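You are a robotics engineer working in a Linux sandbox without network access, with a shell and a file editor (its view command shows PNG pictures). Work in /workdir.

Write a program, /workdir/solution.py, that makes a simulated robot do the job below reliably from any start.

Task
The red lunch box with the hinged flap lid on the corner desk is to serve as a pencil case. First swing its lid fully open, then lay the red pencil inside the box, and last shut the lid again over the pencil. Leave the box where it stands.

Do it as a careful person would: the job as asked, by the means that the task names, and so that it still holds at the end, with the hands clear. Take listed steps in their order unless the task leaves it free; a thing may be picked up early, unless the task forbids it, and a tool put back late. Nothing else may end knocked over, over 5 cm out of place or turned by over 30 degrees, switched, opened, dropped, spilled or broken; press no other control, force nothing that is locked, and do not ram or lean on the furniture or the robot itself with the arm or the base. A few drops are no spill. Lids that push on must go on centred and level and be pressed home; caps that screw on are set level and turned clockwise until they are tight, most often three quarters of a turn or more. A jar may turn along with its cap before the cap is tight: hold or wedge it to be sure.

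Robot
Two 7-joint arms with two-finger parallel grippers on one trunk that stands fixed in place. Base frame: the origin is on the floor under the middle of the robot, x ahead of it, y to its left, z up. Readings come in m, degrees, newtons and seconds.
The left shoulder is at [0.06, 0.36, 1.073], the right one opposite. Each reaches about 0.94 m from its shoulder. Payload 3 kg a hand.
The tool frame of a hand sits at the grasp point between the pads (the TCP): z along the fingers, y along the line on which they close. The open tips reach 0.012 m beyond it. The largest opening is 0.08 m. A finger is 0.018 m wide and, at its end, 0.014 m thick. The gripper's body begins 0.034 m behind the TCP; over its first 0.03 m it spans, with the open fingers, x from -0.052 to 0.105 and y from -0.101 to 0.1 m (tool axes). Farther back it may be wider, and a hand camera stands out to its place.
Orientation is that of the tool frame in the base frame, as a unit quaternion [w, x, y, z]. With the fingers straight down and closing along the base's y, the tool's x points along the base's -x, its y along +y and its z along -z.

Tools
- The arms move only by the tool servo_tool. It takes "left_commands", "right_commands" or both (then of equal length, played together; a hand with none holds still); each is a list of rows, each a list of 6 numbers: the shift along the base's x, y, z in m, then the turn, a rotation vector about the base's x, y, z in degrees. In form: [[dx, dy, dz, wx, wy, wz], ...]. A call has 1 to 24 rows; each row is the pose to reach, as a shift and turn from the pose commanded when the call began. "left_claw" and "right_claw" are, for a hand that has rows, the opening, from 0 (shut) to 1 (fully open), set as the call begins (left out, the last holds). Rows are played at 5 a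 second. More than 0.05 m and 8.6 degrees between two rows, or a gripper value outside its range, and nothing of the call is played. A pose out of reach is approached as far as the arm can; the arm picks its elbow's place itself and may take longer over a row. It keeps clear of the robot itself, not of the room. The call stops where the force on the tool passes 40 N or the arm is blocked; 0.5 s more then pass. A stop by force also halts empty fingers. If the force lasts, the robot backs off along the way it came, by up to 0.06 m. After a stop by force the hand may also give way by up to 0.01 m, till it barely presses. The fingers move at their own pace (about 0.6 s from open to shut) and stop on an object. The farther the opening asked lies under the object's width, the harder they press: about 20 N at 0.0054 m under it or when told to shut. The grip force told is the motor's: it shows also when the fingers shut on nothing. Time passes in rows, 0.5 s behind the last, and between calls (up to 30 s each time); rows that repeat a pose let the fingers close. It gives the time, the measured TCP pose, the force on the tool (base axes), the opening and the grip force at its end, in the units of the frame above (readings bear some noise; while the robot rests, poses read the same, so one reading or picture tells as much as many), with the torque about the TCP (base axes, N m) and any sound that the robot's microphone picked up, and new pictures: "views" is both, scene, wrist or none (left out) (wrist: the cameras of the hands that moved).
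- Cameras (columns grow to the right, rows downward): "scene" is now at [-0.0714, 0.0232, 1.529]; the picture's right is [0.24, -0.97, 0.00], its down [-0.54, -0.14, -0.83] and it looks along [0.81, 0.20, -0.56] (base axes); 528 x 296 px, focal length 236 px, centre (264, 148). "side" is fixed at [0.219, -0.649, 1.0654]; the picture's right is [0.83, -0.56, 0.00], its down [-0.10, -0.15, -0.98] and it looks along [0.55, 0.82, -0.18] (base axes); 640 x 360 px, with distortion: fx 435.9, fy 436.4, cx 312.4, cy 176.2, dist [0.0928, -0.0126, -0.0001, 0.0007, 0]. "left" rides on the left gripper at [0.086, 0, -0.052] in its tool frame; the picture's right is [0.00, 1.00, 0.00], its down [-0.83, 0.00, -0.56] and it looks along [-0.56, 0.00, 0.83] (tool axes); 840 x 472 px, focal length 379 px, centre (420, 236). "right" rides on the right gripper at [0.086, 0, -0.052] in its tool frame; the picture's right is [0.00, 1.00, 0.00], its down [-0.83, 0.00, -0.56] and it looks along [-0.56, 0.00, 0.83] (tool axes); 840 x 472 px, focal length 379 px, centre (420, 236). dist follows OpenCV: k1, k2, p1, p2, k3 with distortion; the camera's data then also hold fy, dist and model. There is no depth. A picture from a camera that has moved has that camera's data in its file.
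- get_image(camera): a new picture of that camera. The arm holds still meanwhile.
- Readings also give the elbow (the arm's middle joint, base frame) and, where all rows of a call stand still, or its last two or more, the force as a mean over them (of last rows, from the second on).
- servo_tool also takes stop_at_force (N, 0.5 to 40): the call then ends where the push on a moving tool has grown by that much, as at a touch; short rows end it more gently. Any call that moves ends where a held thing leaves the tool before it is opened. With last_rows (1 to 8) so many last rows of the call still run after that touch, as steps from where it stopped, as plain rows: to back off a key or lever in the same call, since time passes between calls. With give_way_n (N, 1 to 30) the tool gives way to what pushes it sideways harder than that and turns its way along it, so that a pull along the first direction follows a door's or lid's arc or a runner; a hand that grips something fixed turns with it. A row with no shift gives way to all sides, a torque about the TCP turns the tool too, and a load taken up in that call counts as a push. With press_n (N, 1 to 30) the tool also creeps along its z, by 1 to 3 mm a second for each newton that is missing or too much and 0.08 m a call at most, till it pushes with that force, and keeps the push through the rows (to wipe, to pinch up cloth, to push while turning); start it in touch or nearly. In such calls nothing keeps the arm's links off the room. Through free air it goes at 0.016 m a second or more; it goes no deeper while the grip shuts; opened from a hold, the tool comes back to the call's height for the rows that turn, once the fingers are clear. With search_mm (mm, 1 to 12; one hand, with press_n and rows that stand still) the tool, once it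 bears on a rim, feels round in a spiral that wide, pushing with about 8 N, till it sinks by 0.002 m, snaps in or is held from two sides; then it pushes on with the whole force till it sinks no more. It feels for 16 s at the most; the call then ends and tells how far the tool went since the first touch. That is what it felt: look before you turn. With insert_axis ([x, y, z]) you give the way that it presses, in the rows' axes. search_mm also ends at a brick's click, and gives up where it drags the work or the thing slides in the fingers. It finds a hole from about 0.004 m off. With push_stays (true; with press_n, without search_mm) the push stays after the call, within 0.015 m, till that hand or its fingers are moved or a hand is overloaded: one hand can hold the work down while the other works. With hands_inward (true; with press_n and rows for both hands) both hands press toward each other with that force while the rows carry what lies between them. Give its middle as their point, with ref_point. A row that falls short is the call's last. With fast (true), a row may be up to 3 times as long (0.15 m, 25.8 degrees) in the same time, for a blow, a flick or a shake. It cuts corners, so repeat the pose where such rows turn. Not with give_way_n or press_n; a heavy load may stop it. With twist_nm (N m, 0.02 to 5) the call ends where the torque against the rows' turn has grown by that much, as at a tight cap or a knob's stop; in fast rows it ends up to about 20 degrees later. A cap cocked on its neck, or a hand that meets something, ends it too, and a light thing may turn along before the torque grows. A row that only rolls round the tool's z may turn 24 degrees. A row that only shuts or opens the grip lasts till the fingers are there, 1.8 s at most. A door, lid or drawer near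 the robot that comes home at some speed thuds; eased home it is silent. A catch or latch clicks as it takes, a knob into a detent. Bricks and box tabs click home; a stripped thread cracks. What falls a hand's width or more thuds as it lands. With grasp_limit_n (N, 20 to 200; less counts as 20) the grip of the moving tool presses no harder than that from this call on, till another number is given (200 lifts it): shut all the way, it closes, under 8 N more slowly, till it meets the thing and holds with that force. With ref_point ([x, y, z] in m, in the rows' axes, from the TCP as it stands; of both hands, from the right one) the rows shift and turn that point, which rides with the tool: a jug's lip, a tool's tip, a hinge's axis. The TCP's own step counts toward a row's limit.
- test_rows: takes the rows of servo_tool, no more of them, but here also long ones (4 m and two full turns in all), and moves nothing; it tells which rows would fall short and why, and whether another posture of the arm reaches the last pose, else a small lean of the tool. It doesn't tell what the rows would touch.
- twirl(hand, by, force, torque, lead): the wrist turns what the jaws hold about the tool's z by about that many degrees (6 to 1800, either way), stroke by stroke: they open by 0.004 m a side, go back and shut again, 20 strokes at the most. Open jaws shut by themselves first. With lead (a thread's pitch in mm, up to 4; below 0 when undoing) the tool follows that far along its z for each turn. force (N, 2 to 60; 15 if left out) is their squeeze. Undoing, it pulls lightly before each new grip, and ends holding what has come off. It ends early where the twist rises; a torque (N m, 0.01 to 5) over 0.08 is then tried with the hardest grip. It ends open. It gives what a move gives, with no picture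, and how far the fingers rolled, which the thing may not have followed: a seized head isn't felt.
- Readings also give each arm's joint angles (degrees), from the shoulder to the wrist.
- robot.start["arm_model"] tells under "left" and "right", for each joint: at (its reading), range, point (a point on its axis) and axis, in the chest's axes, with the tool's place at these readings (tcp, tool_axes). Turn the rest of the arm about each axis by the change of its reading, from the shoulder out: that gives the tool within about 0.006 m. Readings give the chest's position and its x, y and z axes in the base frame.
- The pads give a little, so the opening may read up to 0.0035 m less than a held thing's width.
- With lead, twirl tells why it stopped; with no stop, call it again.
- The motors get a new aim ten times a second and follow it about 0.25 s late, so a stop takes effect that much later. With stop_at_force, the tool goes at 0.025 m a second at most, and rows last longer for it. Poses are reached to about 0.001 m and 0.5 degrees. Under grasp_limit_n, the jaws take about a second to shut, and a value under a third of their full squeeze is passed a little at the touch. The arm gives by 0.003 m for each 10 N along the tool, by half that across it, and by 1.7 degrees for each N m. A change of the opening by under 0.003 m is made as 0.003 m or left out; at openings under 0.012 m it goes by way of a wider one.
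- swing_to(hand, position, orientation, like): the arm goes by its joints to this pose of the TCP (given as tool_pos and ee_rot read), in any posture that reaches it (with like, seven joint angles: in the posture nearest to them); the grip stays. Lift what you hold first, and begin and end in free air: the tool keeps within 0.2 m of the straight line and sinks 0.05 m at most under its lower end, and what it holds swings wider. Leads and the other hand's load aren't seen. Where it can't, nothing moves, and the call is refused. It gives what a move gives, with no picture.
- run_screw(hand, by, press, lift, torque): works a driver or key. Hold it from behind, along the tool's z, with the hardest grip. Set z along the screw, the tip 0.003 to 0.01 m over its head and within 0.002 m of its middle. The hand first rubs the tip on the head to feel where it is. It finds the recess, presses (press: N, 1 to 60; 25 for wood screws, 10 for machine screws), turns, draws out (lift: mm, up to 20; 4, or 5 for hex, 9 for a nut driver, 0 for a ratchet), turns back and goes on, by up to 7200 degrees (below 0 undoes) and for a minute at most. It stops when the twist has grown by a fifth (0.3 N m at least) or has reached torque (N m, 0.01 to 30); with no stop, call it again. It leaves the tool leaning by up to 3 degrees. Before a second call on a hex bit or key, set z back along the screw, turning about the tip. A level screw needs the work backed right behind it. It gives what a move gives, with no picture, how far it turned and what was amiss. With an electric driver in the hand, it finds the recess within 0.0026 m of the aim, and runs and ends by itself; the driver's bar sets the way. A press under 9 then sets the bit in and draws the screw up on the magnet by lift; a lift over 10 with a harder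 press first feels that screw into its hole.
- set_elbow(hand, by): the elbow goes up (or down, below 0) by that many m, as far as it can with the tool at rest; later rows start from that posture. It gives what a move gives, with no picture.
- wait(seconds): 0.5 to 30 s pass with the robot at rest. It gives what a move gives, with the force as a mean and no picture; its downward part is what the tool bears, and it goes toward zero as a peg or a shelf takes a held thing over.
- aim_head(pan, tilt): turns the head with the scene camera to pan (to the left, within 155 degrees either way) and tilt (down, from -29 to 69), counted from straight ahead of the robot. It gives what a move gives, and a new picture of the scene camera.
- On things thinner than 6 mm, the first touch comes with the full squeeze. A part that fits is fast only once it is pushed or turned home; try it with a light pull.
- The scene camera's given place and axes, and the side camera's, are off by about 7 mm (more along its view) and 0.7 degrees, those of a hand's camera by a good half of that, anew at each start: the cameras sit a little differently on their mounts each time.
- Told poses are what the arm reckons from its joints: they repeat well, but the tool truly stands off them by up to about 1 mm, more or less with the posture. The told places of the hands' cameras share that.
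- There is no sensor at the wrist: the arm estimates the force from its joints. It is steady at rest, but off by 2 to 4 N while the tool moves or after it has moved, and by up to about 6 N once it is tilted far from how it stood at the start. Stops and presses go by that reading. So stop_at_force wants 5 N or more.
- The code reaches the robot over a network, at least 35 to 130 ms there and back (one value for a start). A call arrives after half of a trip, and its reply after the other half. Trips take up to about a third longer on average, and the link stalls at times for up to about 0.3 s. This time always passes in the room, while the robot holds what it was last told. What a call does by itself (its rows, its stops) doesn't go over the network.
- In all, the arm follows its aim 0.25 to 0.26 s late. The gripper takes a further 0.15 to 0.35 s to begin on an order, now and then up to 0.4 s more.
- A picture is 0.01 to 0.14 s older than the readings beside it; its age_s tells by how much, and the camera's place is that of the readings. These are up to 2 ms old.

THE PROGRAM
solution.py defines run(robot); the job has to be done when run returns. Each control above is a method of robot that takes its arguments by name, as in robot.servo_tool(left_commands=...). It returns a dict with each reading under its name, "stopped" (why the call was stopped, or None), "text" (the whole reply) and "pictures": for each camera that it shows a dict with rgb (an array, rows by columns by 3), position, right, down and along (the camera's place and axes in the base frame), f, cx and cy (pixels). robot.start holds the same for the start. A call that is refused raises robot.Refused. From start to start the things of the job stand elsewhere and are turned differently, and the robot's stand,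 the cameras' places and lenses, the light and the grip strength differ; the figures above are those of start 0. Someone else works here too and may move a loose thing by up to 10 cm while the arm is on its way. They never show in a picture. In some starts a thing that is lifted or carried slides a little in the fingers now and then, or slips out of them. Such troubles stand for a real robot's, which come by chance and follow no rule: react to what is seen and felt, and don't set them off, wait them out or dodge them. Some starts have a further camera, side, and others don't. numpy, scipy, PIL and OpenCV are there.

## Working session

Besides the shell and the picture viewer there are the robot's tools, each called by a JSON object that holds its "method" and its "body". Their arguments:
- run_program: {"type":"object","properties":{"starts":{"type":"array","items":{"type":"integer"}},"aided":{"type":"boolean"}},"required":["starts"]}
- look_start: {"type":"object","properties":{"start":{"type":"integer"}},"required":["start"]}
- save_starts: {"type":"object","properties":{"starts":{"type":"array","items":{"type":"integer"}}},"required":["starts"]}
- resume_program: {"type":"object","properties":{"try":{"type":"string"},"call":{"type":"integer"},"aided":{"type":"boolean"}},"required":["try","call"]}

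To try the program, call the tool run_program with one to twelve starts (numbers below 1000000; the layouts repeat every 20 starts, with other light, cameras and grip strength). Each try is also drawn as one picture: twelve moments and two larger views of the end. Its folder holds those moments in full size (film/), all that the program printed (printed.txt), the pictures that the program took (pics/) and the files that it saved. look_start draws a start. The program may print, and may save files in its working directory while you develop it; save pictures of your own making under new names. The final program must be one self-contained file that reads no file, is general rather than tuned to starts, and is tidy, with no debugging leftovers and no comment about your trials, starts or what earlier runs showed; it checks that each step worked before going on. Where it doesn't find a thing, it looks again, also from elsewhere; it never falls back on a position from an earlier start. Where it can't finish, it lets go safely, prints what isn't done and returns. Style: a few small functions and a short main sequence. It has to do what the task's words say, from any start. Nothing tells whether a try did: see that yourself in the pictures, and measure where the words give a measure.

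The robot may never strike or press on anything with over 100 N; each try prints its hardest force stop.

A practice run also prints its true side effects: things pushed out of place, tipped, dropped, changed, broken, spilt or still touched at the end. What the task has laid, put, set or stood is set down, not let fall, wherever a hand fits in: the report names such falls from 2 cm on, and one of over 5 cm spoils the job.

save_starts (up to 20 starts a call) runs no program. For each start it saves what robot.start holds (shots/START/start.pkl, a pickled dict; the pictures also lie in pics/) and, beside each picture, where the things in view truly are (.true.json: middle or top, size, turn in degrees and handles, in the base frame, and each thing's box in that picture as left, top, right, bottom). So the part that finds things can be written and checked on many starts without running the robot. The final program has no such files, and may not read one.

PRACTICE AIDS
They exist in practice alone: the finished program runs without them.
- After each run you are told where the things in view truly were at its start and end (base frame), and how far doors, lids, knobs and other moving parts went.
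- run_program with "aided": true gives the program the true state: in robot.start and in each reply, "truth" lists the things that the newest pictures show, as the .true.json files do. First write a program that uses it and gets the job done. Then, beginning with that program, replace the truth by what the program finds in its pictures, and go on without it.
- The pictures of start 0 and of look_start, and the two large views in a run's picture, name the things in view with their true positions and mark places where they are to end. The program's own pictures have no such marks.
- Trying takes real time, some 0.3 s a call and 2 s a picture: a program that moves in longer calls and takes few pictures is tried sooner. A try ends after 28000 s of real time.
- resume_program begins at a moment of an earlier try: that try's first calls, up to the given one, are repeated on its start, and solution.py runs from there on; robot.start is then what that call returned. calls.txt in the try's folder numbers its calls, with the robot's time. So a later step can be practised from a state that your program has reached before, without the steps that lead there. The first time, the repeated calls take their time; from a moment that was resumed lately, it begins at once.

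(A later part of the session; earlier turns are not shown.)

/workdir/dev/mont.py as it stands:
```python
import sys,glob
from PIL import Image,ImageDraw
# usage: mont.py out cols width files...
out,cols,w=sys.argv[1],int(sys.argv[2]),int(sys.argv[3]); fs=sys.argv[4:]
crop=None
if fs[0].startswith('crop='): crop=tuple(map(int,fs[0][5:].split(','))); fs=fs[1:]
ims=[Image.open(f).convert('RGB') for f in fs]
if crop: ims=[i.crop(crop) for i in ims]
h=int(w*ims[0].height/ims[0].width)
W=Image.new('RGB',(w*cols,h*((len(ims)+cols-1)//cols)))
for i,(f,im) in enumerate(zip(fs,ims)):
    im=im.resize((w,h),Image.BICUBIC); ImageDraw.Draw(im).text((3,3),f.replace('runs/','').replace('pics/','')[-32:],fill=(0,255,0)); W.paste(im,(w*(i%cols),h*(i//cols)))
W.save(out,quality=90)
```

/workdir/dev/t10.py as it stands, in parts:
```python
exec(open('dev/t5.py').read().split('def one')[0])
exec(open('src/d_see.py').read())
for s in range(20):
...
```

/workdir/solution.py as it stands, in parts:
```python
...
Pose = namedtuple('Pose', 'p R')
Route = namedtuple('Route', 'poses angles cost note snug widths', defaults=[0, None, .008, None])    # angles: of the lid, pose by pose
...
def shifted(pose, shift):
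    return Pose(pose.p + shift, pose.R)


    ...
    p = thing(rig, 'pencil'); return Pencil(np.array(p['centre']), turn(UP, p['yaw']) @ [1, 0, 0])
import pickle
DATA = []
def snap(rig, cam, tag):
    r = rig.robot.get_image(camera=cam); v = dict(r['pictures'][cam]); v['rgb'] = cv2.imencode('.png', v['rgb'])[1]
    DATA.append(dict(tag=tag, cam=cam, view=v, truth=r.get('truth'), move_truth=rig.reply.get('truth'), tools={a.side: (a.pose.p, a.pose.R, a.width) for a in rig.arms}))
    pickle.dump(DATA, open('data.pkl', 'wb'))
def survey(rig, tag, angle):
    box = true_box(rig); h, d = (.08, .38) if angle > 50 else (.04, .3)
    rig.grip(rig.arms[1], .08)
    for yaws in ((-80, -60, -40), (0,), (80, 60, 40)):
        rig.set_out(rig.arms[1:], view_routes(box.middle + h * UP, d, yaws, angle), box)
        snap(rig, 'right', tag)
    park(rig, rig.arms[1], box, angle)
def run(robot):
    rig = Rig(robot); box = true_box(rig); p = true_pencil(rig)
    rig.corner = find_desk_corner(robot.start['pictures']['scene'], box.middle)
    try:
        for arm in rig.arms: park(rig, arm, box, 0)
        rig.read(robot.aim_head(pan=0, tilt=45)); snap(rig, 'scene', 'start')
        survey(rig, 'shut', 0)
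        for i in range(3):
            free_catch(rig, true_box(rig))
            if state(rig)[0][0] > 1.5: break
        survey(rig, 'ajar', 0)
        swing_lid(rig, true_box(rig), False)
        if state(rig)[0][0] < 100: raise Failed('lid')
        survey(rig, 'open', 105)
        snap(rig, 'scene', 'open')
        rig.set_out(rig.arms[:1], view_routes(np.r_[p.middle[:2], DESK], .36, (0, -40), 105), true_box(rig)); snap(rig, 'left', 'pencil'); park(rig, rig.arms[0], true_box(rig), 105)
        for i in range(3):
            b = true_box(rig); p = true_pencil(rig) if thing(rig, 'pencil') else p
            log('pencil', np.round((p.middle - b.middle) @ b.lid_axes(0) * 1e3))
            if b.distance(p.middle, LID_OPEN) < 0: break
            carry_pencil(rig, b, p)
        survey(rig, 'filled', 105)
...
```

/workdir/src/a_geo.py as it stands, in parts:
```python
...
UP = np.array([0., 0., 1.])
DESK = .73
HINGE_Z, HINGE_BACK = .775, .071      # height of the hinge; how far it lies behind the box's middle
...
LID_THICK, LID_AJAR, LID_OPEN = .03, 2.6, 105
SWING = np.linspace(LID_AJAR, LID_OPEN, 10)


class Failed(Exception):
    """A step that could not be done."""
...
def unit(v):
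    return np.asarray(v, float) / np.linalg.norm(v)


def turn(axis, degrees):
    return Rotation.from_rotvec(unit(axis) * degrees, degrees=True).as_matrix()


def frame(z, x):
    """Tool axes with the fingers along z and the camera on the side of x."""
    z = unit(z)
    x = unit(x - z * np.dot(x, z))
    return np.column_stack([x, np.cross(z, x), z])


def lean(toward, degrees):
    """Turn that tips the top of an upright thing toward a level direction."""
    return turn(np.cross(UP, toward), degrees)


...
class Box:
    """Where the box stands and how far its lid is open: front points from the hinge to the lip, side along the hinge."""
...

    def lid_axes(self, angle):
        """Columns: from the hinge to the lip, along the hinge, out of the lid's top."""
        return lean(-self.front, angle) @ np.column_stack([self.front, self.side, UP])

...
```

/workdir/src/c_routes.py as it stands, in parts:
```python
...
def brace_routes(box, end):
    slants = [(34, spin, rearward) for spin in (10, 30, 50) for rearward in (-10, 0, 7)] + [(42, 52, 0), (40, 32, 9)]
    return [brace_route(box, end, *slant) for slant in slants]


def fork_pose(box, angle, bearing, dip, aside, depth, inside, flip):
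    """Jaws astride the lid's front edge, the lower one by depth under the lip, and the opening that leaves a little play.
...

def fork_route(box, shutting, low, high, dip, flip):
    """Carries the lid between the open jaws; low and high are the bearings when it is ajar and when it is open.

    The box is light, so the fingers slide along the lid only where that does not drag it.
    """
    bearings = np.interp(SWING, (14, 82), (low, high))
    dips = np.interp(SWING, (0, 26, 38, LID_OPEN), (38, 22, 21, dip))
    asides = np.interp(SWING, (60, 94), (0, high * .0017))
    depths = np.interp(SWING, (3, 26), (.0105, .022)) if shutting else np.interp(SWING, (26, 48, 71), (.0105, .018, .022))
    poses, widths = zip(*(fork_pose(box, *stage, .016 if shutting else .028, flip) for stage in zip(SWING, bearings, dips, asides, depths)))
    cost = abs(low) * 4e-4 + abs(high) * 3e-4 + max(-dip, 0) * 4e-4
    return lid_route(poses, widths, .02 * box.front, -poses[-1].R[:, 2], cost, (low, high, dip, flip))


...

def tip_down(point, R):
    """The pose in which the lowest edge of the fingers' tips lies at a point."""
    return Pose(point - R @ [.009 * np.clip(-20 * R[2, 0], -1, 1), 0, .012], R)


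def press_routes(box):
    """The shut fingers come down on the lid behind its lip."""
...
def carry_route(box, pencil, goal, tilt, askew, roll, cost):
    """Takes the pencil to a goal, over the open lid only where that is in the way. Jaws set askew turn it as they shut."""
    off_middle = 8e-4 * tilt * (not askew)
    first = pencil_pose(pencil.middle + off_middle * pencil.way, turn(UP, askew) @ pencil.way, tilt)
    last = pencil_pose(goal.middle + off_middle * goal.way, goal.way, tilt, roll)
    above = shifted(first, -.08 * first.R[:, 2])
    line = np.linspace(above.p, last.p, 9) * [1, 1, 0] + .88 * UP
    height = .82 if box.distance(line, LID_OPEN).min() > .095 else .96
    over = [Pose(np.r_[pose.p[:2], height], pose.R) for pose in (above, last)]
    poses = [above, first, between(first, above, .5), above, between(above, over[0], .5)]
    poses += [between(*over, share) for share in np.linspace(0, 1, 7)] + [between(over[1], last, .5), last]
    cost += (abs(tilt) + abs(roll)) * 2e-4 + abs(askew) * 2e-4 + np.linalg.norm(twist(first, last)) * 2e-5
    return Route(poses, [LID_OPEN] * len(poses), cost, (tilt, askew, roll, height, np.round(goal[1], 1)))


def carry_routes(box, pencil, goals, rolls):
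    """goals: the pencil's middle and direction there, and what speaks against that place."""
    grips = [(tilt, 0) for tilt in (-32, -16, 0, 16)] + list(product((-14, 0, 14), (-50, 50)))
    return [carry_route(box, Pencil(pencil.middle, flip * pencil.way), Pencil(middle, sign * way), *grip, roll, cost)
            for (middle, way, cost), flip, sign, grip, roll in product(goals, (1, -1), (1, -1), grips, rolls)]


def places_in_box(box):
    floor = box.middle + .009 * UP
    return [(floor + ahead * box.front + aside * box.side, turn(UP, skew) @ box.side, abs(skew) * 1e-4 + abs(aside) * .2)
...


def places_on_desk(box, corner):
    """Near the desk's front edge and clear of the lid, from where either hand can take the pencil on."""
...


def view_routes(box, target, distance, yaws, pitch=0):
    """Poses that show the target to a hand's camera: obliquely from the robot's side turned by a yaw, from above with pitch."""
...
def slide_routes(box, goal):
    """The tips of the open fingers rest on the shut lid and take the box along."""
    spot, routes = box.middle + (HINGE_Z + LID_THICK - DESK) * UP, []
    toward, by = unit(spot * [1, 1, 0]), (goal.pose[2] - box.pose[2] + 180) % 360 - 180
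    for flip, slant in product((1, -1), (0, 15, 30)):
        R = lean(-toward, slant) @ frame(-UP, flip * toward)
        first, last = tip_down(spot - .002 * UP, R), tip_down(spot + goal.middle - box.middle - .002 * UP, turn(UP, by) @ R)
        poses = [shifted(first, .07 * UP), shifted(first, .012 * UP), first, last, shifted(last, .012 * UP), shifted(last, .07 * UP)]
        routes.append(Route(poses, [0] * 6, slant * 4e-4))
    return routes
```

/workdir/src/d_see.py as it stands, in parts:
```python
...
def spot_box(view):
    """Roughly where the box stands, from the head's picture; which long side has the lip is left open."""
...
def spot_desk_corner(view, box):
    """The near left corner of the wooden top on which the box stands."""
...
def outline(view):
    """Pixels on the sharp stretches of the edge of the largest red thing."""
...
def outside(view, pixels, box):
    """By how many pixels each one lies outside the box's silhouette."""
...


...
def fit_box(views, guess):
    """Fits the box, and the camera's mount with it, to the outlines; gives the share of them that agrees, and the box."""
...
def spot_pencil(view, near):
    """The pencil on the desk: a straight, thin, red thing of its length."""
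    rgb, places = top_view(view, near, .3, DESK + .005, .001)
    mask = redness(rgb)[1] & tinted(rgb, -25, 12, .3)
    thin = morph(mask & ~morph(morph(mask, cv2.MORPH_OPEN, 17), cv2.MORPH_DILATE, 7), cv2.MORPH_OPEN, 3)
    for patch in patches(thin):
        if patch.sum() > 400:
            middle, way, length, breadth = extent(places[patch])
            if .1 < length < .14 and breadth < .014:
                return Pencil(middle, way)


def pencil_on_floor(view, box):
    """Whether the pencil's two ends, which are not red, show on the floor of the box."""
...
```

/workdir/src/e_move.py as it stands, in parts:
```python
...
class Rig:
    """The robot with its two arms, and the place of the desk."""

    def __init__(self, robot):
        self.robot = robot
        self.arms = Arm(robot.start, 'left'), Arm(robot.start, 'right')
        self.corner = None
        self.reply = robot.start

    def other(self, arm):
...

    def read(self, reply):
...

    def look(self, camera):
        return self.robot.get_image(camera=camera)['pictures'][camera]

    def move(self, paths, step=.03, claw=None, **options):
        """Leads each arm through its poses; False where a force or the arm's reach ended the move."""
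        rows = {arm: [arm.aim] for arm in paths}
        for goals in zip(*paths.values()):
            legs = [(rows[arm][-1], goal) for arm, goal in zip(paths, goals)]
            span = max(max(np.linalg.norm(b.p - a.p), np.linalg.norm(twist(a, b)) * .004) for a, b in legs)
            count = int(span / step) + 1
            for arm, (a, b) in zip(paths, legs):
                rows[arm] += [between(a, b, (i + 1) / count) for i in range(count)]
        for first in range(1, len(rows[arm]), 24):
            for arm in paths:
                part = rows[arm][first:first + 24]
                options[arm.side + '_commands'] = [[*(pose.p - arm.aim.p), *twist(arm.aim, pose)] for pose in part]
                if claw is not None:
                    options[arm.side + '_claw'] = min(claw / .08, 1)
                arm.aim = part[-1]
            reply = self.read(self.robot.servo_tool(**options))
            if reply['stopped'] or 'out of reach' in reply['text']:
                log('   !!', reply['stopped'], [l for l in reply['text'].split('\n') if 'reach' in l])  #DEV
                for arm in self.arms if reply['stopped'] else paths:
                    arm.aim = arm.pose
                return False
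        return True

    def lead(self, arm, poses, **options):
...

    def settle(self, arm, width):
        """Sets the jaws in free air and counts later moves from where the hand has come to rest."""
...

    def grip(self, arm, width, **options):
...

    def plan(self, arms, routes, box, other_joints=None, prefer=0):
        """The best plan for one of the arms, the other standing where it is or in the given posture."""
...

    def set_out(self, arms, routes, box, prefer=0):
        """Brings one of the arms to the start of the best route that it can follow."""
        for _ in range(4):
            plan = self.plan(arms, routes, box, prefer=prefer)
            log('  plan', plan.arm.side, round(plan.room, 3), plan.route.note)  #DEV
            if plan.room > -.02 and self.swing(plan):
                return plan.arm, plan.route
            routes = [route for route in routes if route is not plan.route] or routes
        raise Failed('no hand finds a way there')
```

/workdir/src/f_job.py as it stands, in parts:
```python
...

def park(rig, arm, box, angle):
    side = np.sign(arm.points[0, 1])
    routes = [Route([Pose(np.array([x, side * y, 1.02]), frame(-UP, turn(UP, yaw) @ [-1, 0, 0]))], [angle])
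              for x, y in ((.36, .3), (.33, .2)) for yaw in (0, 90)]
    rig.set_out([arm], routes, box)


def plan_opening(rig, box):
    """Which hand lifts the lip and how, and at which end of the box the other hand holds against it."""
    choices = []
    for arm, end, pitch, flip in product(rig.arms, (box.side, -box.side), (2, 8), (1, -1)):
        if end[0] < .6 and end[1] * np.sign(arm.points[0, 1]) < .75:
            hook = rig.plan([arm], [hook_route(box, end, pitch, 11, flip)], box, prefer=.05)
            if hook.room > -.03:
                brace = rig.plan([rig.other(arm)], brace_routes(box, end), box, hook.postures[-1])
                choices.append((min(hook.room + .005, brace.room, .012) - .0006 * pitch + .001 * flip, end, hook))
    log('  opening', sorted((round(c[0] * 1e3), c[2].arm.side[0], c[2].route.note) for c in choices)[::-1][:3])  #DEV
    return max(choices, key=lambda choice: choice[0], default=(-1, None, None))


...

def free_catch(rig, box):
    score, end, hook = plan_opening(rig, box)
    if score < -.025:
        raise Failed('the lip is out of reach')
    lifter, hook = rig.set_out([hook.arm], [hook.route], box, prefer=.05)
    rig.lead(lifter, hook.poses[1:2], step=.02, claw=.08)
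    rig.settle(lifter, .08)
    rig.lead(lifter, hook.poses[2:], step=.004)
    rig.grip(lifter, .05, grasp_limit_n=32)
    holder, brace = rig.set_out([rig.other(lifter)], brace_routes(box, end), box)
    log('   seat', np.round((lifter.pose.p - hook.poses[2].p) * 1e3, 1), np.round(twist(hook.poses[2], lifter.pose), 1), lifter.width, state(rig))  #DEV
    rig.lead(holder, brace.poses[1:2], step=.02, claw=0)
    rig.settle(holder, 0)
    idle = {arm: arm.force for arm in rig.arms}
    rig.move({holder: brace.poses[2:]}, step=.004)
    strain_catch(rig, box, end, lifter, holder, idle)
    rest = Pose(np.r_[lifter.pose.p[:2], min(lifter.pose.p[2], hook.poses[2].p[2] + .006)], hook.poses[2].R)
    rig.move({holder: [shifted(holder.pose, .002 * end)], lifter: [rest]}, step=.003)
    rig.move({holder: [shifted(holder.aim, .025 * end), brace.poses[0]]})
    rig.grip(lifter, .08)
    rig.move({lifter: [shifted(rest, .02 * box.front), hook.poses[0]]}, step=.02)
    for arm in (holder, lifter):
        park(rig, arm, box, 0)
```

```bash
cd /workdir; python3 - <<'E'
p='src/d_see.py'; s=open(p).read()
s=s.replace("DESK + .005, .001)","DESK + .004, .001)")
open(p,'w').write(s)

p='src/a_geo.py'; s=open(p).read()
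s=s.replace("SWING = np.linspace(LID_AJAR, LID_OPEN, 10)\n","")
s=s.replace('''    def lid_axes(self, angle):''','''    def offset(self, other):
        """How far the other box stands from this one, and by how many degrees it is turned."""
        return np.linalg.norm(other.middle - self.middle), (other.pose[2] - self.pose[2] + 180) % 360 - 180

    def lid_axes(self, angle):''')
open(p,'w').write(s)

p='src/c_routes.py'; s=open(p).read()
a=s.index("def fork_route"); b=s.index("def tip_down")
s=s[:a]+'''def fork_route(box, swing, shutting, low, high, dip, flip):
    """Carries the lid between the open jaws; low and high are the bearings when it is ajar and when it is open.

    The box is light, so the fingers slide along the lid only where that does not drag it.
    """
    bearings = np.interp(swing, (14, 82), (low, high))
    dips = np.interp(swing, (0, 26, 38, LID_OPEN), (38, 22, 21, dip))
    asides = np.interp(swing, (60, 94), (0, high * .0017))
    depths = np.interp(swing, (3, 26), (.0105, .022)) if shutting else np.interp(swing, (26, 48, 71), (.0105, .018, .022))
    poses, widths = zip(*(fork_pose(box, *stage, .016 if shutting else .028, flip) for stage in zip(swing, bearings, dips, asides, depths)))
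    cost = abs(low) * 4e-4 + abs(high) * 3e-4 + max(-dip, 0) * 4e-4
    return lid_route(swing, poses, widths, .02 * box.front, [-poses[i].R[:, 2] for i in (0, -1)], cost, (low, high, dip, flip))


def pinch_route(box, swing, pitch, flip):
    """Carries the lid by the two ends of its lip, the hand turning with it."""
    R = lean(UP[::-1], pitch) @ frame(-UP, flip * UP[::-1])
    corner = np.array([.141, 0, -.004 + .006 * np.sin(np.radians(pitch))])
    p = corner - R @ [-.009 * flip, 0, .012]
    poses = [Pose(box.hinge + axes @ p, axes @ R) for axes in map(box.lid_axes, swing)]
    return lid_route(swing, poses, [.05] * len(swing), .008 * box.front, [UP, UP], abs(pitch - 5) * 1e-4 - .015, (pitch, flip))


def lid_route(swing, poses, widths, ahead, aways, cost, note):
    """A swing of the lid with the ways in and out: from ahead of the lip where it is ajar, else along aways."""
    shifts = (ahead + .07 * UP, ahead) if swing[0] == LID_AJAR else (.07 * aways[0], .025 * aways[0])
    before = [shifted(poses[0], shift) for shift in shifts]
    after = [shifted(poses[-1], size * aways[1]) for size in (.025, .07)]
    return Route([*before, *poses, *after], np.pad(swing, 2, 'edge'), cost, note, widths=widths)


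def lid_routes(box, shutting):
    now = LID_AJAR if box.angle < 10 else LID_OPEN if box.angle > 100 else box.angle
    swing = np.linspace(*((LID_AJAR, now) if shutting else (now, LID_OPEN)), 10)
    forks = product((-12, 0, 12), (-35, -18, 0, 18, 35), (-48, -32, -15, 5), (1, -1))
    routes = [fork_route(box, swing, shutting, *shape) for shape in forks]
    routes += [pinch_route(box, swing, *shape) for shape in product((0, 5, 15, 30, 45), (1, -1))]
    order = slice(None, None, -1 if shutting else 1)
    return [route._replace(poses=route.poses[order], angles=route.angles[order], widths=route.widths[order]) for route in routes]


'''+s[b:]
s=s.replace("toward, by = unit(spot * [1, 1, 0]), (goal.pose[2] - box.pose[2] + 180) % 360 - 180","toward, by = unit(spot * [1, 1, 0]), box.offset(goal)[1]")
s=s.replace("(tilt, askew, roll, height, np.round(goal[1], 1)))","(tilt, askew, roll, height, np.round(goal[1], 1)), widths=[.07 if askew else .045])")
open(p,'w').write(s)

p='src/e_move.py'; s=open(p).read()
s=s.replace('"""The robot with its two arms, and the place of the desk."""','"""The robot with its two arms, and what it has seen: the desk\'s corner, the box at first and now."""')
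s=s.replace("        self.corner = None\n","        self.corner = self.home = self.box = self.views = None\n")
s=s.replace('''            if reply['stopped'] or 'out of reach' in reply['text']:''','''            if reply['stopped'] or 'out of reach' in reply['text']:''')
s=s.replace("def set_out(self, arms, routes, box, prefer=0):","def set_out(self, arms, routes, prefer=0):").replace("plan = self.plan(arms, routes, box, prefer=prefer)","plan = self.plan(arms, routes, self.box, prefer=prefer)")
s=s.replace("        return self.robot.get_image(camera=camera)['pictures'][camera]","        keep(self, camera, self.robot.get_image(camera=camera)); return self.kept  #DEV\n        return self.robot.get_image(camera=camera)['pictures'][camera]")
s+='''

def park(rig, arm):
    spots = [np.array([x, np.sign(arm.points[0, 1]) * y, 1.02]) for x, y in ((.36, .3), (.33, .2))]
    if min(np.linalg.norm(arm.pose.p - spot) for spot in spots) > .01:
        turns = [frame(-UP, turn(UP, yaw) @ [-1, 0, 0]) for yaw in (0, 90)]
        rig.set_out([arm], [Route([Pose(*pose)], [rig.box.angle]) for pose in product(spots, turns)])


def let_go(rig):
    """Sets down a pencil that is still held, and draws the hands back from the things on the desk."""
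    for arm in rig.arms:
        if arm.pose.p[2] < 1 and arm.pose.p[0] > .4:
            holding = .004 < arm.width < .011
            if holding:
                rig.move({arm: [Pose(np.r_[arm.aim.p[:2], DESK + .014], arm.aim.R)]}, step=.01, stop_at_force=6)
            rig.grip(arm, .02 if holding else .08 * (arm.width > .004))
            back = shifted(arm.aim, -.04 * arm.aim.R[:, 2])
            rig.move({arm: [back, shifted(back, .05 * UP)]}, step=.01)
'''
open(p,'w').write(s)

open('src/f_look.py','w').write('''

# ---------------------------------------------------------------- looking

def look_at(rig, arm, target, distance, yaws, pitch=0):
    rig.set_out([arm], view_routes(rig.box, target, distance, yaws, pitch))
    if arm.width < .07:
        rig.grip(arm, .08)
    return rig.look(arm.side)


def survey(rig):
    """Looks at the box from three sides and measures where it stands and how far its lid is open."""
    for arm in (rig.arms[1], rig.arms[1], rig.arms[0], rig.arms[1]):
        park(rig, rig.other(arm))
        last, low = rig.box, rig.box.angle < 10
        target, distance = (last.middle + .04 * UP, .3) if low else (last.middle + .08 * UP, .38)
        rig.views = [look_at(rig, arm, target, distance, yaws) for yaws in ((-80, -60, -40), (0,), (80, 60, 40))]
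        guesses = product((0,) if rig.home else (0, 180), (0,) if low else (0, 60, LID_OPEN))
        fits = [fit_box(rig.views, Box(*(last.pose + [0, 0, half]), angle)) for half, angle in guesses]
        share, box = max(fits, key=lambda fit: fit[0])
        log('  survey', np.round([f[0] for f in fits], 2), np.round(np.r_[box.pose * [1e3, 1e3, 1], box.angle], 1), error(rig, box))  #DEV
        if share > .4:
            rig.box = box
        if share > .65 and last.offset(box)[0] < .05 and low == (box.angle < 10):
            return park(rig, arm)
    raise Failed('the box is not seen clearly')


def find_box(rig):
    """Spreads the arms, spots the box and the desk with the head's camera, and takes a close look."""
    rig.move({arm: [Pose(np.array([.28, .56 * np.sign(arm.points[0, 1]), 1.12]), arm.aim.R)] for arm in rig.arms}, step=.04)
    for pan, tilt in ((0, 45), (-25, 50), (25, 50), (0, 30)):
        view = rig.read(rig.robot.aim_head(pan=pan, tilt=tilt))['pictures']['scene']
        rig.box = rough = spot_box(view)
        rig.corner = rough and spot_desk_corner(view, rough)
        if rig.corner is not None:
            survey(rig)
            log('corner', np.round(rig.corner, 3), np.round((rig.box.middle - rough.middle) * 1e3))  #DEV
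            rig.corner += np.clip(rig.box.middle - rough.middle, -.025, .025)
            rig.home = rig.box
            return
    raise Failed('the box is not found')


def find_pencil(rig):
    for aside, ahead, arm in ((.25, .17, 0), (.15, .1, 0), (.4, .2, 0), (.12, .3, 0), (-.12, .12, 1)):
        arm, target = rig.arms[arm], np.array([rig.corner[0] + ahead, rig.box.middle[1] + aside, DESK])
        try:
            pencil = spot_pencil(look_at(rig, arm, target, .38, (180, -135, 135, -90, 90), 30), target)
        except Failed:
            continue
        finally:
            park(rig, arm)
        if pencil:
            return pencil
    raise Failed('the pencil is not found')


def check_box(rig, arm):
    """A last look before a hand closes in on the box."""
    view = rig.look(arm.side)
    log('  check', np.round(np.percentile(np.r_[-999, outside(view, outline(view), rig.box)], (50, 90, 100))))  #DEV
    if np.sum(outside(view, outline(view), rig.box) > 50) > 25:
        raise Failed('the box has been moved')
''')

s=open('src/f_job.py').read()
import os; os.remove('src/f_job.py'); os.remove('src/g_job.py')
a=s.index("def park"); b=s.index("def plan_opening"); s=s[:a]+s[b:]
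s=s.replace("def free_catch(rig, box):\n","def free_catch(rig):\n    box = rig.box\n").replace("[hook.route], box, prefer=.05)\n    rig.lead","[hook.route], prefer=.05)\n    check_box(rig, lifter)\n    rig.lead").replace("rig.set_out([rig.other(lifter)], brace_routes(box, end), box)","rig.set_out([rig.other(lifter)], brace_routes(box, end))")
s=s.replace("    for arm in (holder, lifter):\n        park(rig, arm, box, 0)\n","    park(rig, holder)\n")
s=s.replace("    rig.grip(lifter, .05, grasp_limit_n=32)\n","    rig.grip(lifter, .05, grasp_limit_n=32)\n    if lifter.width < .054:\n        raise Failed('the lip is not between the fingers')\n")
open('src/g_catch.py','w').write(s)

open('src/h_job.py','w').write('''

# ---------------------------------------------------------------- the other steps

def swing_lid(rig, shutting):
    box = rig.box
    arm, route = rig.set_out(rig.arms, lid_routes(box, shutting))
    rig.settle(arm, .08)
    check_box(rig, arm)
    rig.lead(arm, route.poses[1:2], step=.015)
    rig.settle(arm, .08)
    rig.lead(arm, route.poses[2:3], step=.005)
    rig.grip(arm, route.widths[0], grasp_limit_n=20)
    rig.box = Box(*box.pose, LID_OPEN)
    out = [(arm.width, state(rig))]  #DEV
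    for pose, width in zip(route.poses[3:-2], route.widths[1:]):
        rig.lead(arm, [pose], step=.008, claw=width)
        out.append(stage(rig, arm, box))  #DEV
    rig.grip(arm, .08)
    rig.lead(arm, route.poses[-2:], step=.01)
    log('  swing', *out, state(rig))  #DEV
    rig.box = Box(*box.pose, route.angles[-1])
    park(rig, arm)
    rig.box = Box(*box.pose, LID_OPEN)


def press_lid(rig):
    arm, route = rig.set_out(rig.arms, press_routes(rig.box))
    rig.grip(arm, 0)
    rig.lead(arm, route.poses[1:2], step=.02)
    idle = arm.force[2]
    for depth in np.arange(0, .02, .003):
        moved = rig.move({arm: [shifted(route.poses[2], -depth * UP)]}, step=.001)
        log('  press', depth, arm.force, arm.pose.p[2], state(rig))  #DEV
        if not moved or 'click' in rig.reply['text'] or arm.force[2] - idle > 27:
            break
    rig.lead(arm, route.poses[1::-1], step=.02)


def slide_box(rig, goal):
    arm, route = rig.set_out(rig.arms, slide_routes(rig.box, goal))
    rig.grip(arm, .07)
    rig.lead(arm, route.poses[1:2], step=.02)
    rig.lead(arm, route.poses[2:3], step=.003)
    log('  slide', arm.force, arm.pose.p[2], state(rig))  #DEV
    rig.lead(arm, route.poses[3:5], step=.003)
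    rig.lead(arm, route.poses[5:], step=.02)
    rig.box = goal


def carry_pencil(rig):
    """Lays the pencil in the box or, where no hand can, at a place from which the other one can."""
    box, pencil = rig.box, find_pencil(rig)
    routes = carry_routes(box, pencil, places_in_box(box), (-12, 0, 12))
    routes += carry_routes(box, pencil, places_on_desk(box, rig.corner), (0,))
    arm, route = rig.set_out(rig.arms, routes)
    rig.settle(arm, route.widths[0])
    seen = spot_pencil(rig.look(arm.side), pencil.middle)
    log('  pencil', np.round(pencil.middle, 3), seen and np.round((seen.middle - pencil.middle) * 1e3), pen(rig))  #DEV
    if not seen or np.linalg.norm(seen.middle - pencil.middle) > .02 or abs(seen.way @ pencil.way) < .98:
        raise Failed('the pencil has been moved')
    grasp = shifted(route.poses[1], seen.middle - pencil.middle)
    rig.lead(arm, [shifted(grasp, .01 * UP)], step=.02)
    rig.lead(arm, [grasp], step=.004)
    rig.grip(arm, 0, grasp_limit_n=20)
    for poses, step in ((route.poses[2:-1], .02), ([shifted(route.poses[-1], .01 * UP)], .015), (route.poses[-1:], .003)):
        log('  hold', arm.width, arm.force, pen(rig))  #DEV
        if not .004 < arm.width < .011:
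            raise Failed('the pencil is not between the fingers')
        rig.lead(arm, poses, step=step)
    log('  down', arm.width, arm.force, pen(rig), state(rig))  #DEV
    rig.grip(arm, .016)
    rig.lead(arm, route.poses[-2:-4:-1], step=.015)


# ---------------------------------------------------------------- the job

def lid_is_shut(rig):
    return rig.box.angle < rig.home.angle + LID_AJAR / 2


def lid_is_open(rig):
    return rig.box.angle > LID_OPEN - 3


def pencil_is_in(rig):
    return any(pencil_on_floor(view, rig.box) for view in rig.views)


def box_is_home(rig, within=.012, degrees=6):
    distance, turned = rig.box.offset(rig.home)
    return distance < within and abs(turned) < degrees


def open_lid(rig):
    if not lid_is_shut(rig):
        swing_lid(rig, shutting=False)
    elif box_is_home(rig, .02, 12):
        free_catch(rig)
    else:
        slide_home(rig)


def shut_lid(rig):
    if rig.box.angle > 10:
        swing_lid(rig, shutting=True)
    else:
        press_lid(rig)


def slide_home(rig):
    slide_box(rig, rig.home)


def insist(rig, step, done, tries, lack):
    """Takes a step and looks at the box, till the look shows that it has worked."""
    for _ in range(tries):
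        if done(rig):
            return
        try:
            step(rig)
        except Failed as reason:
            log('FAILED', reason)  #DEV
            print(f'Once more: {reason}.')
            let_go(rig)
        survey(rig)
    if not done(rig):
        raise Failed(lack)


def run(robot):
    rig = Rig(robot)
    try:
        find_box(rig)
        insist(rig, open_lid, lid_is_open, 12, 'the lid is not open, and the pencil is not in the box')
        insist(rig, carry_pencil, pencil_is_in, 6, 'the pencil is not in the box, and the lid is not shut')
        insist(rig, shut_lid, lid_is_shut, 6, 'the lid is not shut')
        insist(rig, slide_home, box_is_home, 2, 'the box is not quite back in its place')
    except Failed as reason:
        let_go(rig)
        print(f'Not done: {reason}.')
''')

open('src/z_dev.py','w').write('''

import pickle
DATA = []
def log(*a):
    print(*a, file=open('log.txt', 'a'))
def thing(rig, name):
    return next((t for t in rig.reply.get('truth', []) if t['name'] == name), None)
def state(rig):
    l, b = thing(rig, 'lunch box lid'), thing(rig, 'lunch box')
    snd = [x[:60] for x in rig.reply.get('text', '').split('\\n') if 'click' in x or 'thud' in x]
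    return ((l['now'], l['pivot']) if l else ('',), b and (b['yaw'], b.get('tilt', '')), *snd)
def true_box(rig):
    l = thing(rig, 'lunch box lid')
    if not l: return None
    ax = np.array(l['axis']); n = unit(np.cross(UP, ax) * [1, 1, 0])
    if l['now'] < 60: n = unit(n + unit((np.array(l['handles'][0]) - l['pivot']) * [1, 1, 0]))
    return Box(*(np.array(l['pivot']) + HINGE_BACK * n)[:2], np.degrees(np.arctan2(n[1], n[0])), l['now'])
def error(rig, b):
    t = true_box(rig)
    return np.round(np.r_[(b.middle - t.middle) @ t.lid_axes(0)[:, :2] * 1e3, t.offset(b)[1], b.angle - t.angle], 1) if t else ''
def stage(rig, arm, box):
    t = true_box(rig)
    return f'{arm.width * 1e3:.0f}/' + (f'{t.angle:.0f}/' + ','.join(f'{v:.0f}' for v in (t.middle - box.middle) @ box.lid_axes(0)[:, :2] * 1e3) if t else f'{np.linalg.norm(arm.force):.0f}N') + '*' * len(state(rig)[2:])
def keep(rig, cam, r):
    rig.kept = r['pictures'][cam]
    if 'truth' in r: rig.reply = dict(rig.reply, truth=r['truth'])
    v = dict(rig.kept); v['rgb'] = cv2.imencode('.jpg', v['rgb'], [cv2.IMWRITE_JPEG_QUALITY, 98, cv2.IMWRITE_JPEG_SAMPLING_FACTOR, cv2.IMWRITE_JPEG_SAMPLING_FACTOR_444])[1]
    DATA.append(dict(cam=cam, view=v, truth=r.get('truth'), box=np.r_[rig.box.pose, rig.box.angle])); pickle.dump(DATA, open('data.pkl', 'wb'))
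np.set_printoptions(suppress=True, linewidth=200)
def pen(rig):
    p = thing(rig, 'pencil'); return p and (p['centre'], p['yaw'], p.get('tilt'))
''')
E
cat > dev/L.sh <<'E'
#!/bin/bash
# usage: L.sh run starts...
r=$1; shift
for s in "$@"; do echo "== $s"; grep -v "${X:-plan .* None\|opening\|   seat\|  down\|   off\|  hold\|11, -*1)$}" /workdir/runs/${r}_start$s/log.txt | sed 's/(the readings.*//; s/swing ([^/]*)) /swing /; s/  */ /g' | cut -c1-${W:-260} | head -${N:-44}; done
E
bash dev/build.sh; python3 -m pyflakes solution.py 2>/dev/null | head; df -h /workdir | tail -1; du -sh runs
```

```text
/dev/vda        252G  2.6G   79G   4% /
1.2G	runs
```

{"method": "run_program", "body": {"starts": [40,44,45,48], "aided": true}}

```text
start 40: the program ran to its end; ended at 368 s after 211 calls; force stops 2, the hardest at 40 N; side effects: none; picture: runs/073_start40/film.png
truly, at the start (base frame, m): lunch box lid middle [0.753, -0.151, 0.797], turned to -0.0 degrees (shut 0.0, open 105.0); pencil middle [0.686, 0.051, 0.734], turned -30.0 degrees; circuit sketch middle [0.657, 0.114, 0.73], its own corners [[0.549, 0.132, 0.73], [0.631, 0.008, 0.73], [0.764, 0.096, 0.73], [0.683, 0.22, 0.73]], 100% lying open; mug cover middle [0.915, 0.129, 0.834], turned 0.0 degrees; memory card box middle [0.769, 0.281, 0.741], turned 20.0 degrees; coaster middle [0.769, 0.281, 0.732], turned 0.0 degrees; mug middle [0.897, 0.132, 0.773], turned 170.0 degrees; timing sketch middle [0.712, -0.118, 0.73], its own corners [[0.691, -0.271, 0.73], [0.841, -0.202, 0.73], [0.732, 0.034, 0.73], [0.583, -0.034, 0.731]], 100% lying open; test wire middle [0.884, 0.134, 0.731]; lunch box middle [0.753, -0.148, 0.752], turned 3.0 degrees
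truly, at the end (base frame, m): lunch box lid middle [0.735, -0.168, 0.801], turned to 2.6 degrees (shut 0.0, open 105.0); pencil middle [0.686, 0.05, 0.734], turned -30.0 degrees; circuit sketch middle [0.657, 0.114, 0.73], its own corners [[0.549, 0.132, 0.73], [0.631, 0.008, 0.73], [0.764, 0.096, 0.73], [0.683, 0.22, 0.73]], 100% lying open
truly, parts that move: lunch box lid turns from 0 (shut) to 105 (open) degrees: -0 at the start, -0 to 4.5 on the way, 2.6 at the end; office chair seat turns from 0 (shut) to 360 (open) degrees: -0 at the start, -0 to -0 on the way, -0 at the end
Once more: the right hand was stopped on its way.
Once more: no hand finds a way there.
Once more: no hand finds a way there.
Once more: no hand finds a way there.
Once more: no hand finds a way there.
Once more: no hand finds a way there.
Once more: no hand finds a way there.
Once more: no hand finds a way there.
Once more: no hand finds a way there.
Once more: no hand finds a way there.
Not done: the lid is not open, and the pencil is not in the box.

start 44: the program ran to its end; ended at 286 s after 175 calls; force stops 1, the hardest at 40 N; side effects: lunch box tipped; lunch box was pushed out of place; picture: runs/073_start44/film.png
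truly, at the start (base frame, m): lunch box lid middle [0.786, -0.193, 0.797], turned to -0.0 degrees (shut 0.0, open 105.0); pencil middle [0.761, 0.075, 0.734], turned 92.0 degrees; lunch box middle [0.789, -0.192, 0.752], turned -77.0 degrees; timing sketch middle [0.762, -0.168, 0.73], its own corners [[0.741, -0.321, 0.73], [0.891, -0.252, 0.73], [0.782, -0.016, 0.73], [0.633, -0.084, 0.731]], 100% lying open
truly, at the end (base frame, m): lunch box lid middle [0.666, -0.091, 0.766], turned to 105.0 degrees (shut 0.0, open 105.0); pencil middle [0.688, -0.202, 0.74], turned -166.0 degrees; lunch box top [0.704, -0.24, 0.78], turned 14.0 degrees; lunch box middle [0.701, -0.227, 0.792], turned 14.0 degrees; timing sketch middle [0.773, -0.168, 0.73], its own corners [[0.76, -0.321, 0.73], [0.906, -0.244, 0.73], [0.785, -0.015, 0.73], [0.639, -0.092, 0.731]], 100% lying open; circuit sketch middle [0.71, 0.063, 0.73], its own corners [[0.602, 0.078, 0.73], [0.687, -0.043, 0.73], [0.818, 0.048, 0.73], [0.734, 0.17, 0.73]], 100% lying open
truly, parts that move: lunch box lid turns from 0 (shut) to 105 (open) degrees: -0 at the start, -0 to 105 on the way, 105 at the end; silver first monitor turns from 0 (shut) to 25 (open) degrees: 0 at the start, 0 to 0 on the way, 0 at the end; office chair seat turns from 0 (shut) to 360 (open) degrees: -0 at the start, -0 to -0 on the way, -0 at the end
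Not done: no hand finds a way there.

start 45: the program ran to its end; ended at 319 s after 195 calls; force stops 0; side effects: none; picture: runs/073_start45/film.png
truly, at the start (base frame, m): lunch box lid middle [0.658, 0.058, 0.797], turned to -0.0 degrees (shut 0.0, open 105.0); pencil middle [0.6, 0.327, 0.734], turned 132.0 degrees; lunch box middle [0.658, 0.055, 0.752], turned -180.0 degrees; timing sketch middle [0.712, 0.032, 0.73], its own corners [[0.691, -0.121, 0.73], [0.841, -0.052, 0.73], [0.732, 0.184, 0.73], [0.583, 0.116, 0.73]], 100% lying open; circuit sketch middle [0.657, 0.264, 0.73], its own corners [[0.549, 0.282, 0.73], [0.631, 0.158, 0.73], [0.764, 0.246, 0.73], [0.683, 0.37, 0.73]], 100% lying open
truly, at the end (base frame, m): lunch box lid middle [0.658, 0.057, 0.797], turned to -0.0 degrees (shut 0.0, open 105.0); pencil middle [0.655, 0.081, 0.738], turned 179.0 degrees; circuit sketch middle [0.657, 0.264, 0.73], its own corners [[0.55, 0.282, 0.73], [0.631, 0.158, 0.73], [0.764, 0.246, 0.73], [0.683, 0.37, 0.73]], 100% lying open
truly, parts that move: lunch box lid turns from 0 (shut) to 105 (open) degrees: -0 at the start, -0 to 105 on the way, -0 at the end; silver first monitor turns from 0 (shut) to 25 (open) degrees: 0 at the start, 0 to 0 on the way, 0 at the end

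start 48: the program ran to its end; ended at 315 s after 180 calls; force stops 0; side effects: none; picture: runs/073_start48/film.png
truly, at the start (base frame, m): lunch box lid middle [0.804, -0.136, 0.797], turned to -0.0 degrees (shut 0.0, open 105.0); pencil middle [0.783, 0.069, 0.734], turned 47.0 degrees; lunch box top [0.806, -0.137, 0.734], turned -123.0 degrees
truly, at the end (base frame, m): lunch box lid middle [0.813, -0.138, 0.797], turned to -0.0 degrees (shut 0.0, open 105.0); pencil middle [0.791, -0.124, 0.738], turned 58.0 degrees
truly, parts that move: lunch box lid turns from 0 (shut) to 105 (open) degrees: -0 at the start, -0 to 105 on the way, -0 at the end; office chair seat turns from 0 (shut) to 360 (open) degrees: -0 at the start, -0 to -0 on the way, -0 at the end; silver first monitor turns from 0 (shut) to 25 (open) degrees: 0 at the start, 0 to 0 on the way, 0 at the end
```

```bash
cd /workdir; N=26 W=200 dev/L.sh 073 40 44 45 48
```

```text
== 40
 survey [0.9 0.97] [ 753.5 -148.2 273.2 0.1] [0.4 0.7 0.1 0.1]
corner [0.538 0.505 0.73 ] [ 5. -3. 0.]
 check [-8. 2. 5.]
 plan left 0.012 (40, 32, 9)
 2,1/-0/1/-0.0 10,2/2/1/0.0 14,6/2/1/0.0 20,11/6/1/0.1 22,14/9/1/0.1 24,16/10/2/0.1 25,18/15/3/0.1 25,19/14/5/0.1 28,19/13/6/0.1 25,20/14/7/0.1 18,6/4/12/0.0 0.0617 ((0.0, [0.751, -0.075, 0.777]), (0.
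 refused it found no way there; nothing moved
 survey [0.94] [ 738.8 -165.8 273.8 0.3] [-0. 0.8 -0.2 0.3]
 !! stopped in row 5 (right hand): the force on the tool passed its limit at 40 N 
FAILED the right hand was stopped on its way
 survey [0.97] [ 742.7 -161.6 273.8 0.2] [ 0.8 0.7 -0.3 0.2]
 check [-9. 2. 5.]
 plan left 0.006 (40, 32, 9)
 !! stopped in row 2 (left hand): the force on the tool passed its limit at 40 N 
 3,-0/1/1/-0.0 8,0/-0/1/-0.0 13,6/1/0/0.0 20,12/9/-0/0.1 23,16/12/2/0.1 25,17/12/3/0.1 27,17/15/3/0.1 27,17/15/5/0.1 29,17/16/6/0.1 29,19/17/7/0.1 0.0587 ((4.5, [0.739, -0.096, 0.775]), (2.0, 0))
 survey [0.99] [ 735.2 -166.6 273.6 3. ] [0.7 0.8 0. 0.4]
 plan right -0.022 (12, 0, 5, -1)
 plan right -0.022 (12, 0, 5, 1)
 plan right -0.022 (12, -18, 5, -1)
 plan right -0.022 (12, -18, 5, 1)
FAILED no hand finds a way there
 survey [0.99] [ 735.2 -166.5 273.5 3. ] [ 0.7 0.8 -0. 0.4]
 plan right -0.022 (12, 0, 5, -1)
 plan right -0.022 (12, 0, 5, 1)
 plan right -0.022 (12, -18, 5, -1)
 plan right -0.022 (12, -18, 5, 1)
FAILED no hand finds a way there
== 44
 survey [0.94 0.83] [ 788.5 -191.7 193.3 0.1] [ 0.3 -0.8 -0. 0.1]
 survey [0.98 0.84] [ 788.4 -191.6 193.4 0.3] [ 0.3 -0.8 0.1 0.3]
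corner [0.629 0.438 0.73 ] [-51. 25. 0.]
 check [-3. 7. 10.]
 plan left 0.024 (34, 10, 7)
 -0,-1/-0/1/-0.0 4,-1/-0/1/-0.0 11,3/-0/-1/0.0 16,10/6/-0/0.2 21,13/1/5/2.6 24,15/-1/4/2.4 27,17/-4/3/2.0 27,19/-2/4/2.3 29,20/-1/4/2.3 30,19/2/7/2.9 0.0598 ((2.9, [0.864, -0.178, 0.776]), (-79.0, 1))
 survey [0.99] [ 793.7 -187.8 191.5 3.1] [ 0.7 -0.5 0. 0.5]
 refused it found no way there; nothing moved
 plan right 0.017 (0, 0, -48, -1)
 check [-7. 5. 7.]
 swing 47/13/-4,1 44/23/-7,2 44/34/-8,2 41/45/-7,2 38/57/-7,1 35/64/-7,2 32/75/-9,2 28/94/-8,2 28/105/-7,3 ((105.0, [0.871, -0.176, 0.775]), (-79.0, 0))
 survey [0.07 0.88 0.88] [ 800.5 -188.1 190.8 105. ] [ 0.6 -1.6 -0.1 0. ]
 plan right 0.001 (-32, 0, 0, 0.82, array([-0.2, 1. , -0. ]))
 pencil [0.767 0.076 0.734] [-9. 2. 0.] ([0.761, 0.075, 0.734], 92.0, 0)
 refused it found no way there; nothing moved
 survey [0.88 0.88 0.88] [ 801.1 -188. 190. 104.9] [ 0.8 -1.2 0.3 -0.1]
 plan right 0.015 (0, 0, -48, -1)
 check [-7. -2. 1.]
 !! stopped in row 1 (right hand): the force on the tool passed its limit at 40 N 
 swing 36/102/8,2 33/97/21,4 36/85/25,5 39/72/27,5 42/52/27,5 47/41/26,6 47/28/26,6 50/16/26,5 50/3/25,6 ((29.9, [0.813, -0.193, 0.775]), (-80.0, ''))
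 survey [0.05 0.06 0.05] [ 687.6 -157.9 244.9 72.1] [-77.2 4.3 -39.5 -32.9]
 survey [0.12 0.08 0.11] [ 685.4 -144.5 194.7 37. ] [-90.7 5.5 -89.8 -68. ]
 refused it found no way there; nothing moved
== 45
 survey [1. 0.93] [658.1 55.1 90.2 -0. ] [ 0. -0.5 -0.1 -0. ]
corner [0.513 0.76 0.73 ] [ 10. -10. 0.]
 check [-3. 6. 9.]
 plan right 0.024 (34, 10, 7)
 3,-1/-0/0/0.0 9,1/1/1/0.0 13,8/4/1/0.1 18,11/8/1/0.2 22,14/0/7/2.9 0.0608 ((2.9, [0.661, -0.013, 0.775]), (-178.0, 0))
 survey [1.] [658.7 57.9 91.5 2.6] [-0.1 -0.7 -0.1 -0. ]
 plan left 0.026 (0, 18, 5, 1)
 check [-2. 3. 4.]
 swing 47/12/-3,0 44/22/-10,-4 44/33/-10,-4 44/44/-10,-4 44/55/-9,-4 41/67/-9,-4 41/81/-9,-4 41/93/-9,-4 41/105/-9,-4 ((105.0, [0.66, -0.023, 0.774]), (178.0, 0))
 survey [0.08 0.92 0.92] [663.6 49.3 87.6 105.5] [ 1.3 -0.8 -0.1 0.5]
 refused it found no way there; nothing moved
 plan left 0.014 (0, 0, 0, 0.82, array([-1., 0., 0.]))
 pencil [0.605 0.327 0.734] [0. 0. 0.] ([0.6, 0.327, 0.734], 132.0, 0)
 survey [0.09 0.93 0.93] [663.8 49.9 88.4 105.1] [ 1. -0.4 -0.4 0.1]
 plan right 0.011 (0, 1)
 check [1. 2. 3.]
 swing 70/94/1,0 70/83/1,0 70/71/0,0 70/59/-2,-0 70/48/-2,-0 70/37/-1,0 70/25/-1,1 70/14/-1,0 70/3/-2,0 ((2.6, [0.661, -0.023, 0.775]), (178.0, 0))
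 survey [0.99 0.99 0.47] [664. 48.6 87.6 2.4] [ 0.6 -0.3 -0.3 -0.2]
 survey [1.] [663.5 48.2 87.7 2.5] [ 0.3 0.2 -0.2 -0.1]
 plan left 0.03 (270, 0)
 press 0.0 [-1. -2.9 7. ] 0.8172 ((-0.0, [0.662, -0.027, 0.775]), (178.0, 0), 'heard: click')
 survey [0.98] [664.4 43.7 87.8 -0.2] [-0.3 0.2 -0.1 -0.2]
 slide [ 1.4 -0.6 4.2] 0.8174 ((-0.0, [0.662, -0.028, 0.775]), (178.0, 0))
 survey [1.] [658.5 54. 90.1 -0. ] [-0. -0.5 0.1 -0. ]
== 48
 survey [0.99 0.94] [ 806. -136.6 147.1 -0.5] [ 0.8 -0.6 -0.1 -0.5]
corner [0.633 0.495 0.73 ] [ 3. -17. 0.]
 check [ 2. 12. 18.]
 plan right 0.023 (34, 10, 0)
 1,-2/-0/-0/-0.0 7,1/-0/-0/0.0 12,4/4/-1/0.1 16,9/4/1/1.2 21,16/4/1/1.5 24,17/6/3/1.7 26,18/6/3/1.8 27,19/6/3/1.9 27,18/10/4/2.1 28,18/8/8/3.4 28,20/10/8/3.7 30,20/9/10/4.0 28,18/7/11/4.2 0.0605 ((4.7
 survey [0.99] [ 807. -136.9 148.4 2.1] [ 0.4 0. -0.3 -0.5]
 plan right 0.023 (0, 18, -32, 1)
 check [-7. -4. -3.]
 swing 47/13/-3,-0 44/22/-10,-2 44/33/-10,-2 41/44/-10,-3 38/56/-10,-3 38/67/-10,-2 35/81/-10,-2 32/93/-10,-2 29/105/-4,-3 ((105.0, [0.871, -0.176, 0.775]), (-124.0, 0))
 survey [0.08 0.89 0.89] [ 812.2 -136.7 146.2 103.8] [-0.3 -0.3 -0.3 -1.2]
 plan right 0.014 (-16, 0, 0, 0.82, array([ 0.6, 0.8, -0. ]))
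 pencil [0.781 0.068 0.734] [2. 1. 0.] ([0.783, 0.069, 0.734], 47.0, 0)
 survey [0.08 0.91 0.91] [ 812. -136.8 146.1 104.1] [-0.2 -0.1 -0.4 -0.9]
 plan right 0.023 (0, 18, -32, 1)
 check [-5. -2. 2.]
 swing 33/98/1,0 36/86/2,-1 36/75/2,-1 39/60/2,-1 42/48/2,-1 47/37/2,-1 47/25/1,-1 50/13/-1,0 50/3/-2,0 ((2.6, [0.873, -0.176, 0.775]), (-122.0, ''))
 survey [0.99 0.46 0.46] [ 813.2 -137.9 147.6 1.8] [-0.1 -0.1 0.1 -0.8]
 survey [0.99] [ 812.9 -138.2 147.5 2.1] [-0. 0.3 -0. -0.5]
 plan right 0.03 (180, 0)
 press 0.0 [ 1.9 -0.7 4.4] 0.8171 ((-0.0, [0.875, -0.178, 0.775]), (-122.0, 0), 'heard: click')
 survey [0.99] [ 815.9 -139.4 147.5 -0.7] [ 0.4 -0.1 0.2 -0.7]
```

```bash
cd /workdir; sed -n 14,24p runs/073_start40/log.txt | cut -c1-150; ls runs/073_start44/pics | head -3; rm -f dev/m.jpg; python3 dev/mont.py dev/m.jpg 2 528 $(for s in 40 44 45 48; do ls runs/073_start$s/pics/*scene.png | sed -n 2p; done) ; ls runs/073_start40/pics/*scene.png runs/073_start40/film
```

```text
   off [ 0.4  0.6 -0.8] [ 0.1 -0.  -0.2]
    2,1/-0/1/-0.0 10,2/2/1/0.0 14,6/2/1/0.0 20,11/6/1/0.1 22,14/9/1/0.1 24,16/10/2/0.1 25,18/15/3/0.1 25,19/14/5/0.1 28,19/13/6/0.1 25,20/14/7/0.1 18,
  plan left 0.028 None
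  plan right 0.03 None
   refused it found no way there; nothing moved
  plan right 0.03 None
  plan right 0.03 None
  plan right 0.03 None
  survey [0.94] [ 738.8 -165.8  273.8    0.3] [-0.   0.8 -0.2  0.3]
  plan right 0.03 None
  plan right 0.03 None
000_left.json
000_left.png
000_right.json
runs/073_start40/pics/000_scene.png
runs/073_start40/pics/002_scene.png

runs/073_start40/film:
00_0s.png
01_19s.png
02_40s.png
03_62s.png
04_80s.png
05_100s.png
06_122s.png
07_144s.png
08_181s.png
09_246s.png
10_312s.png
11_368s.png
```

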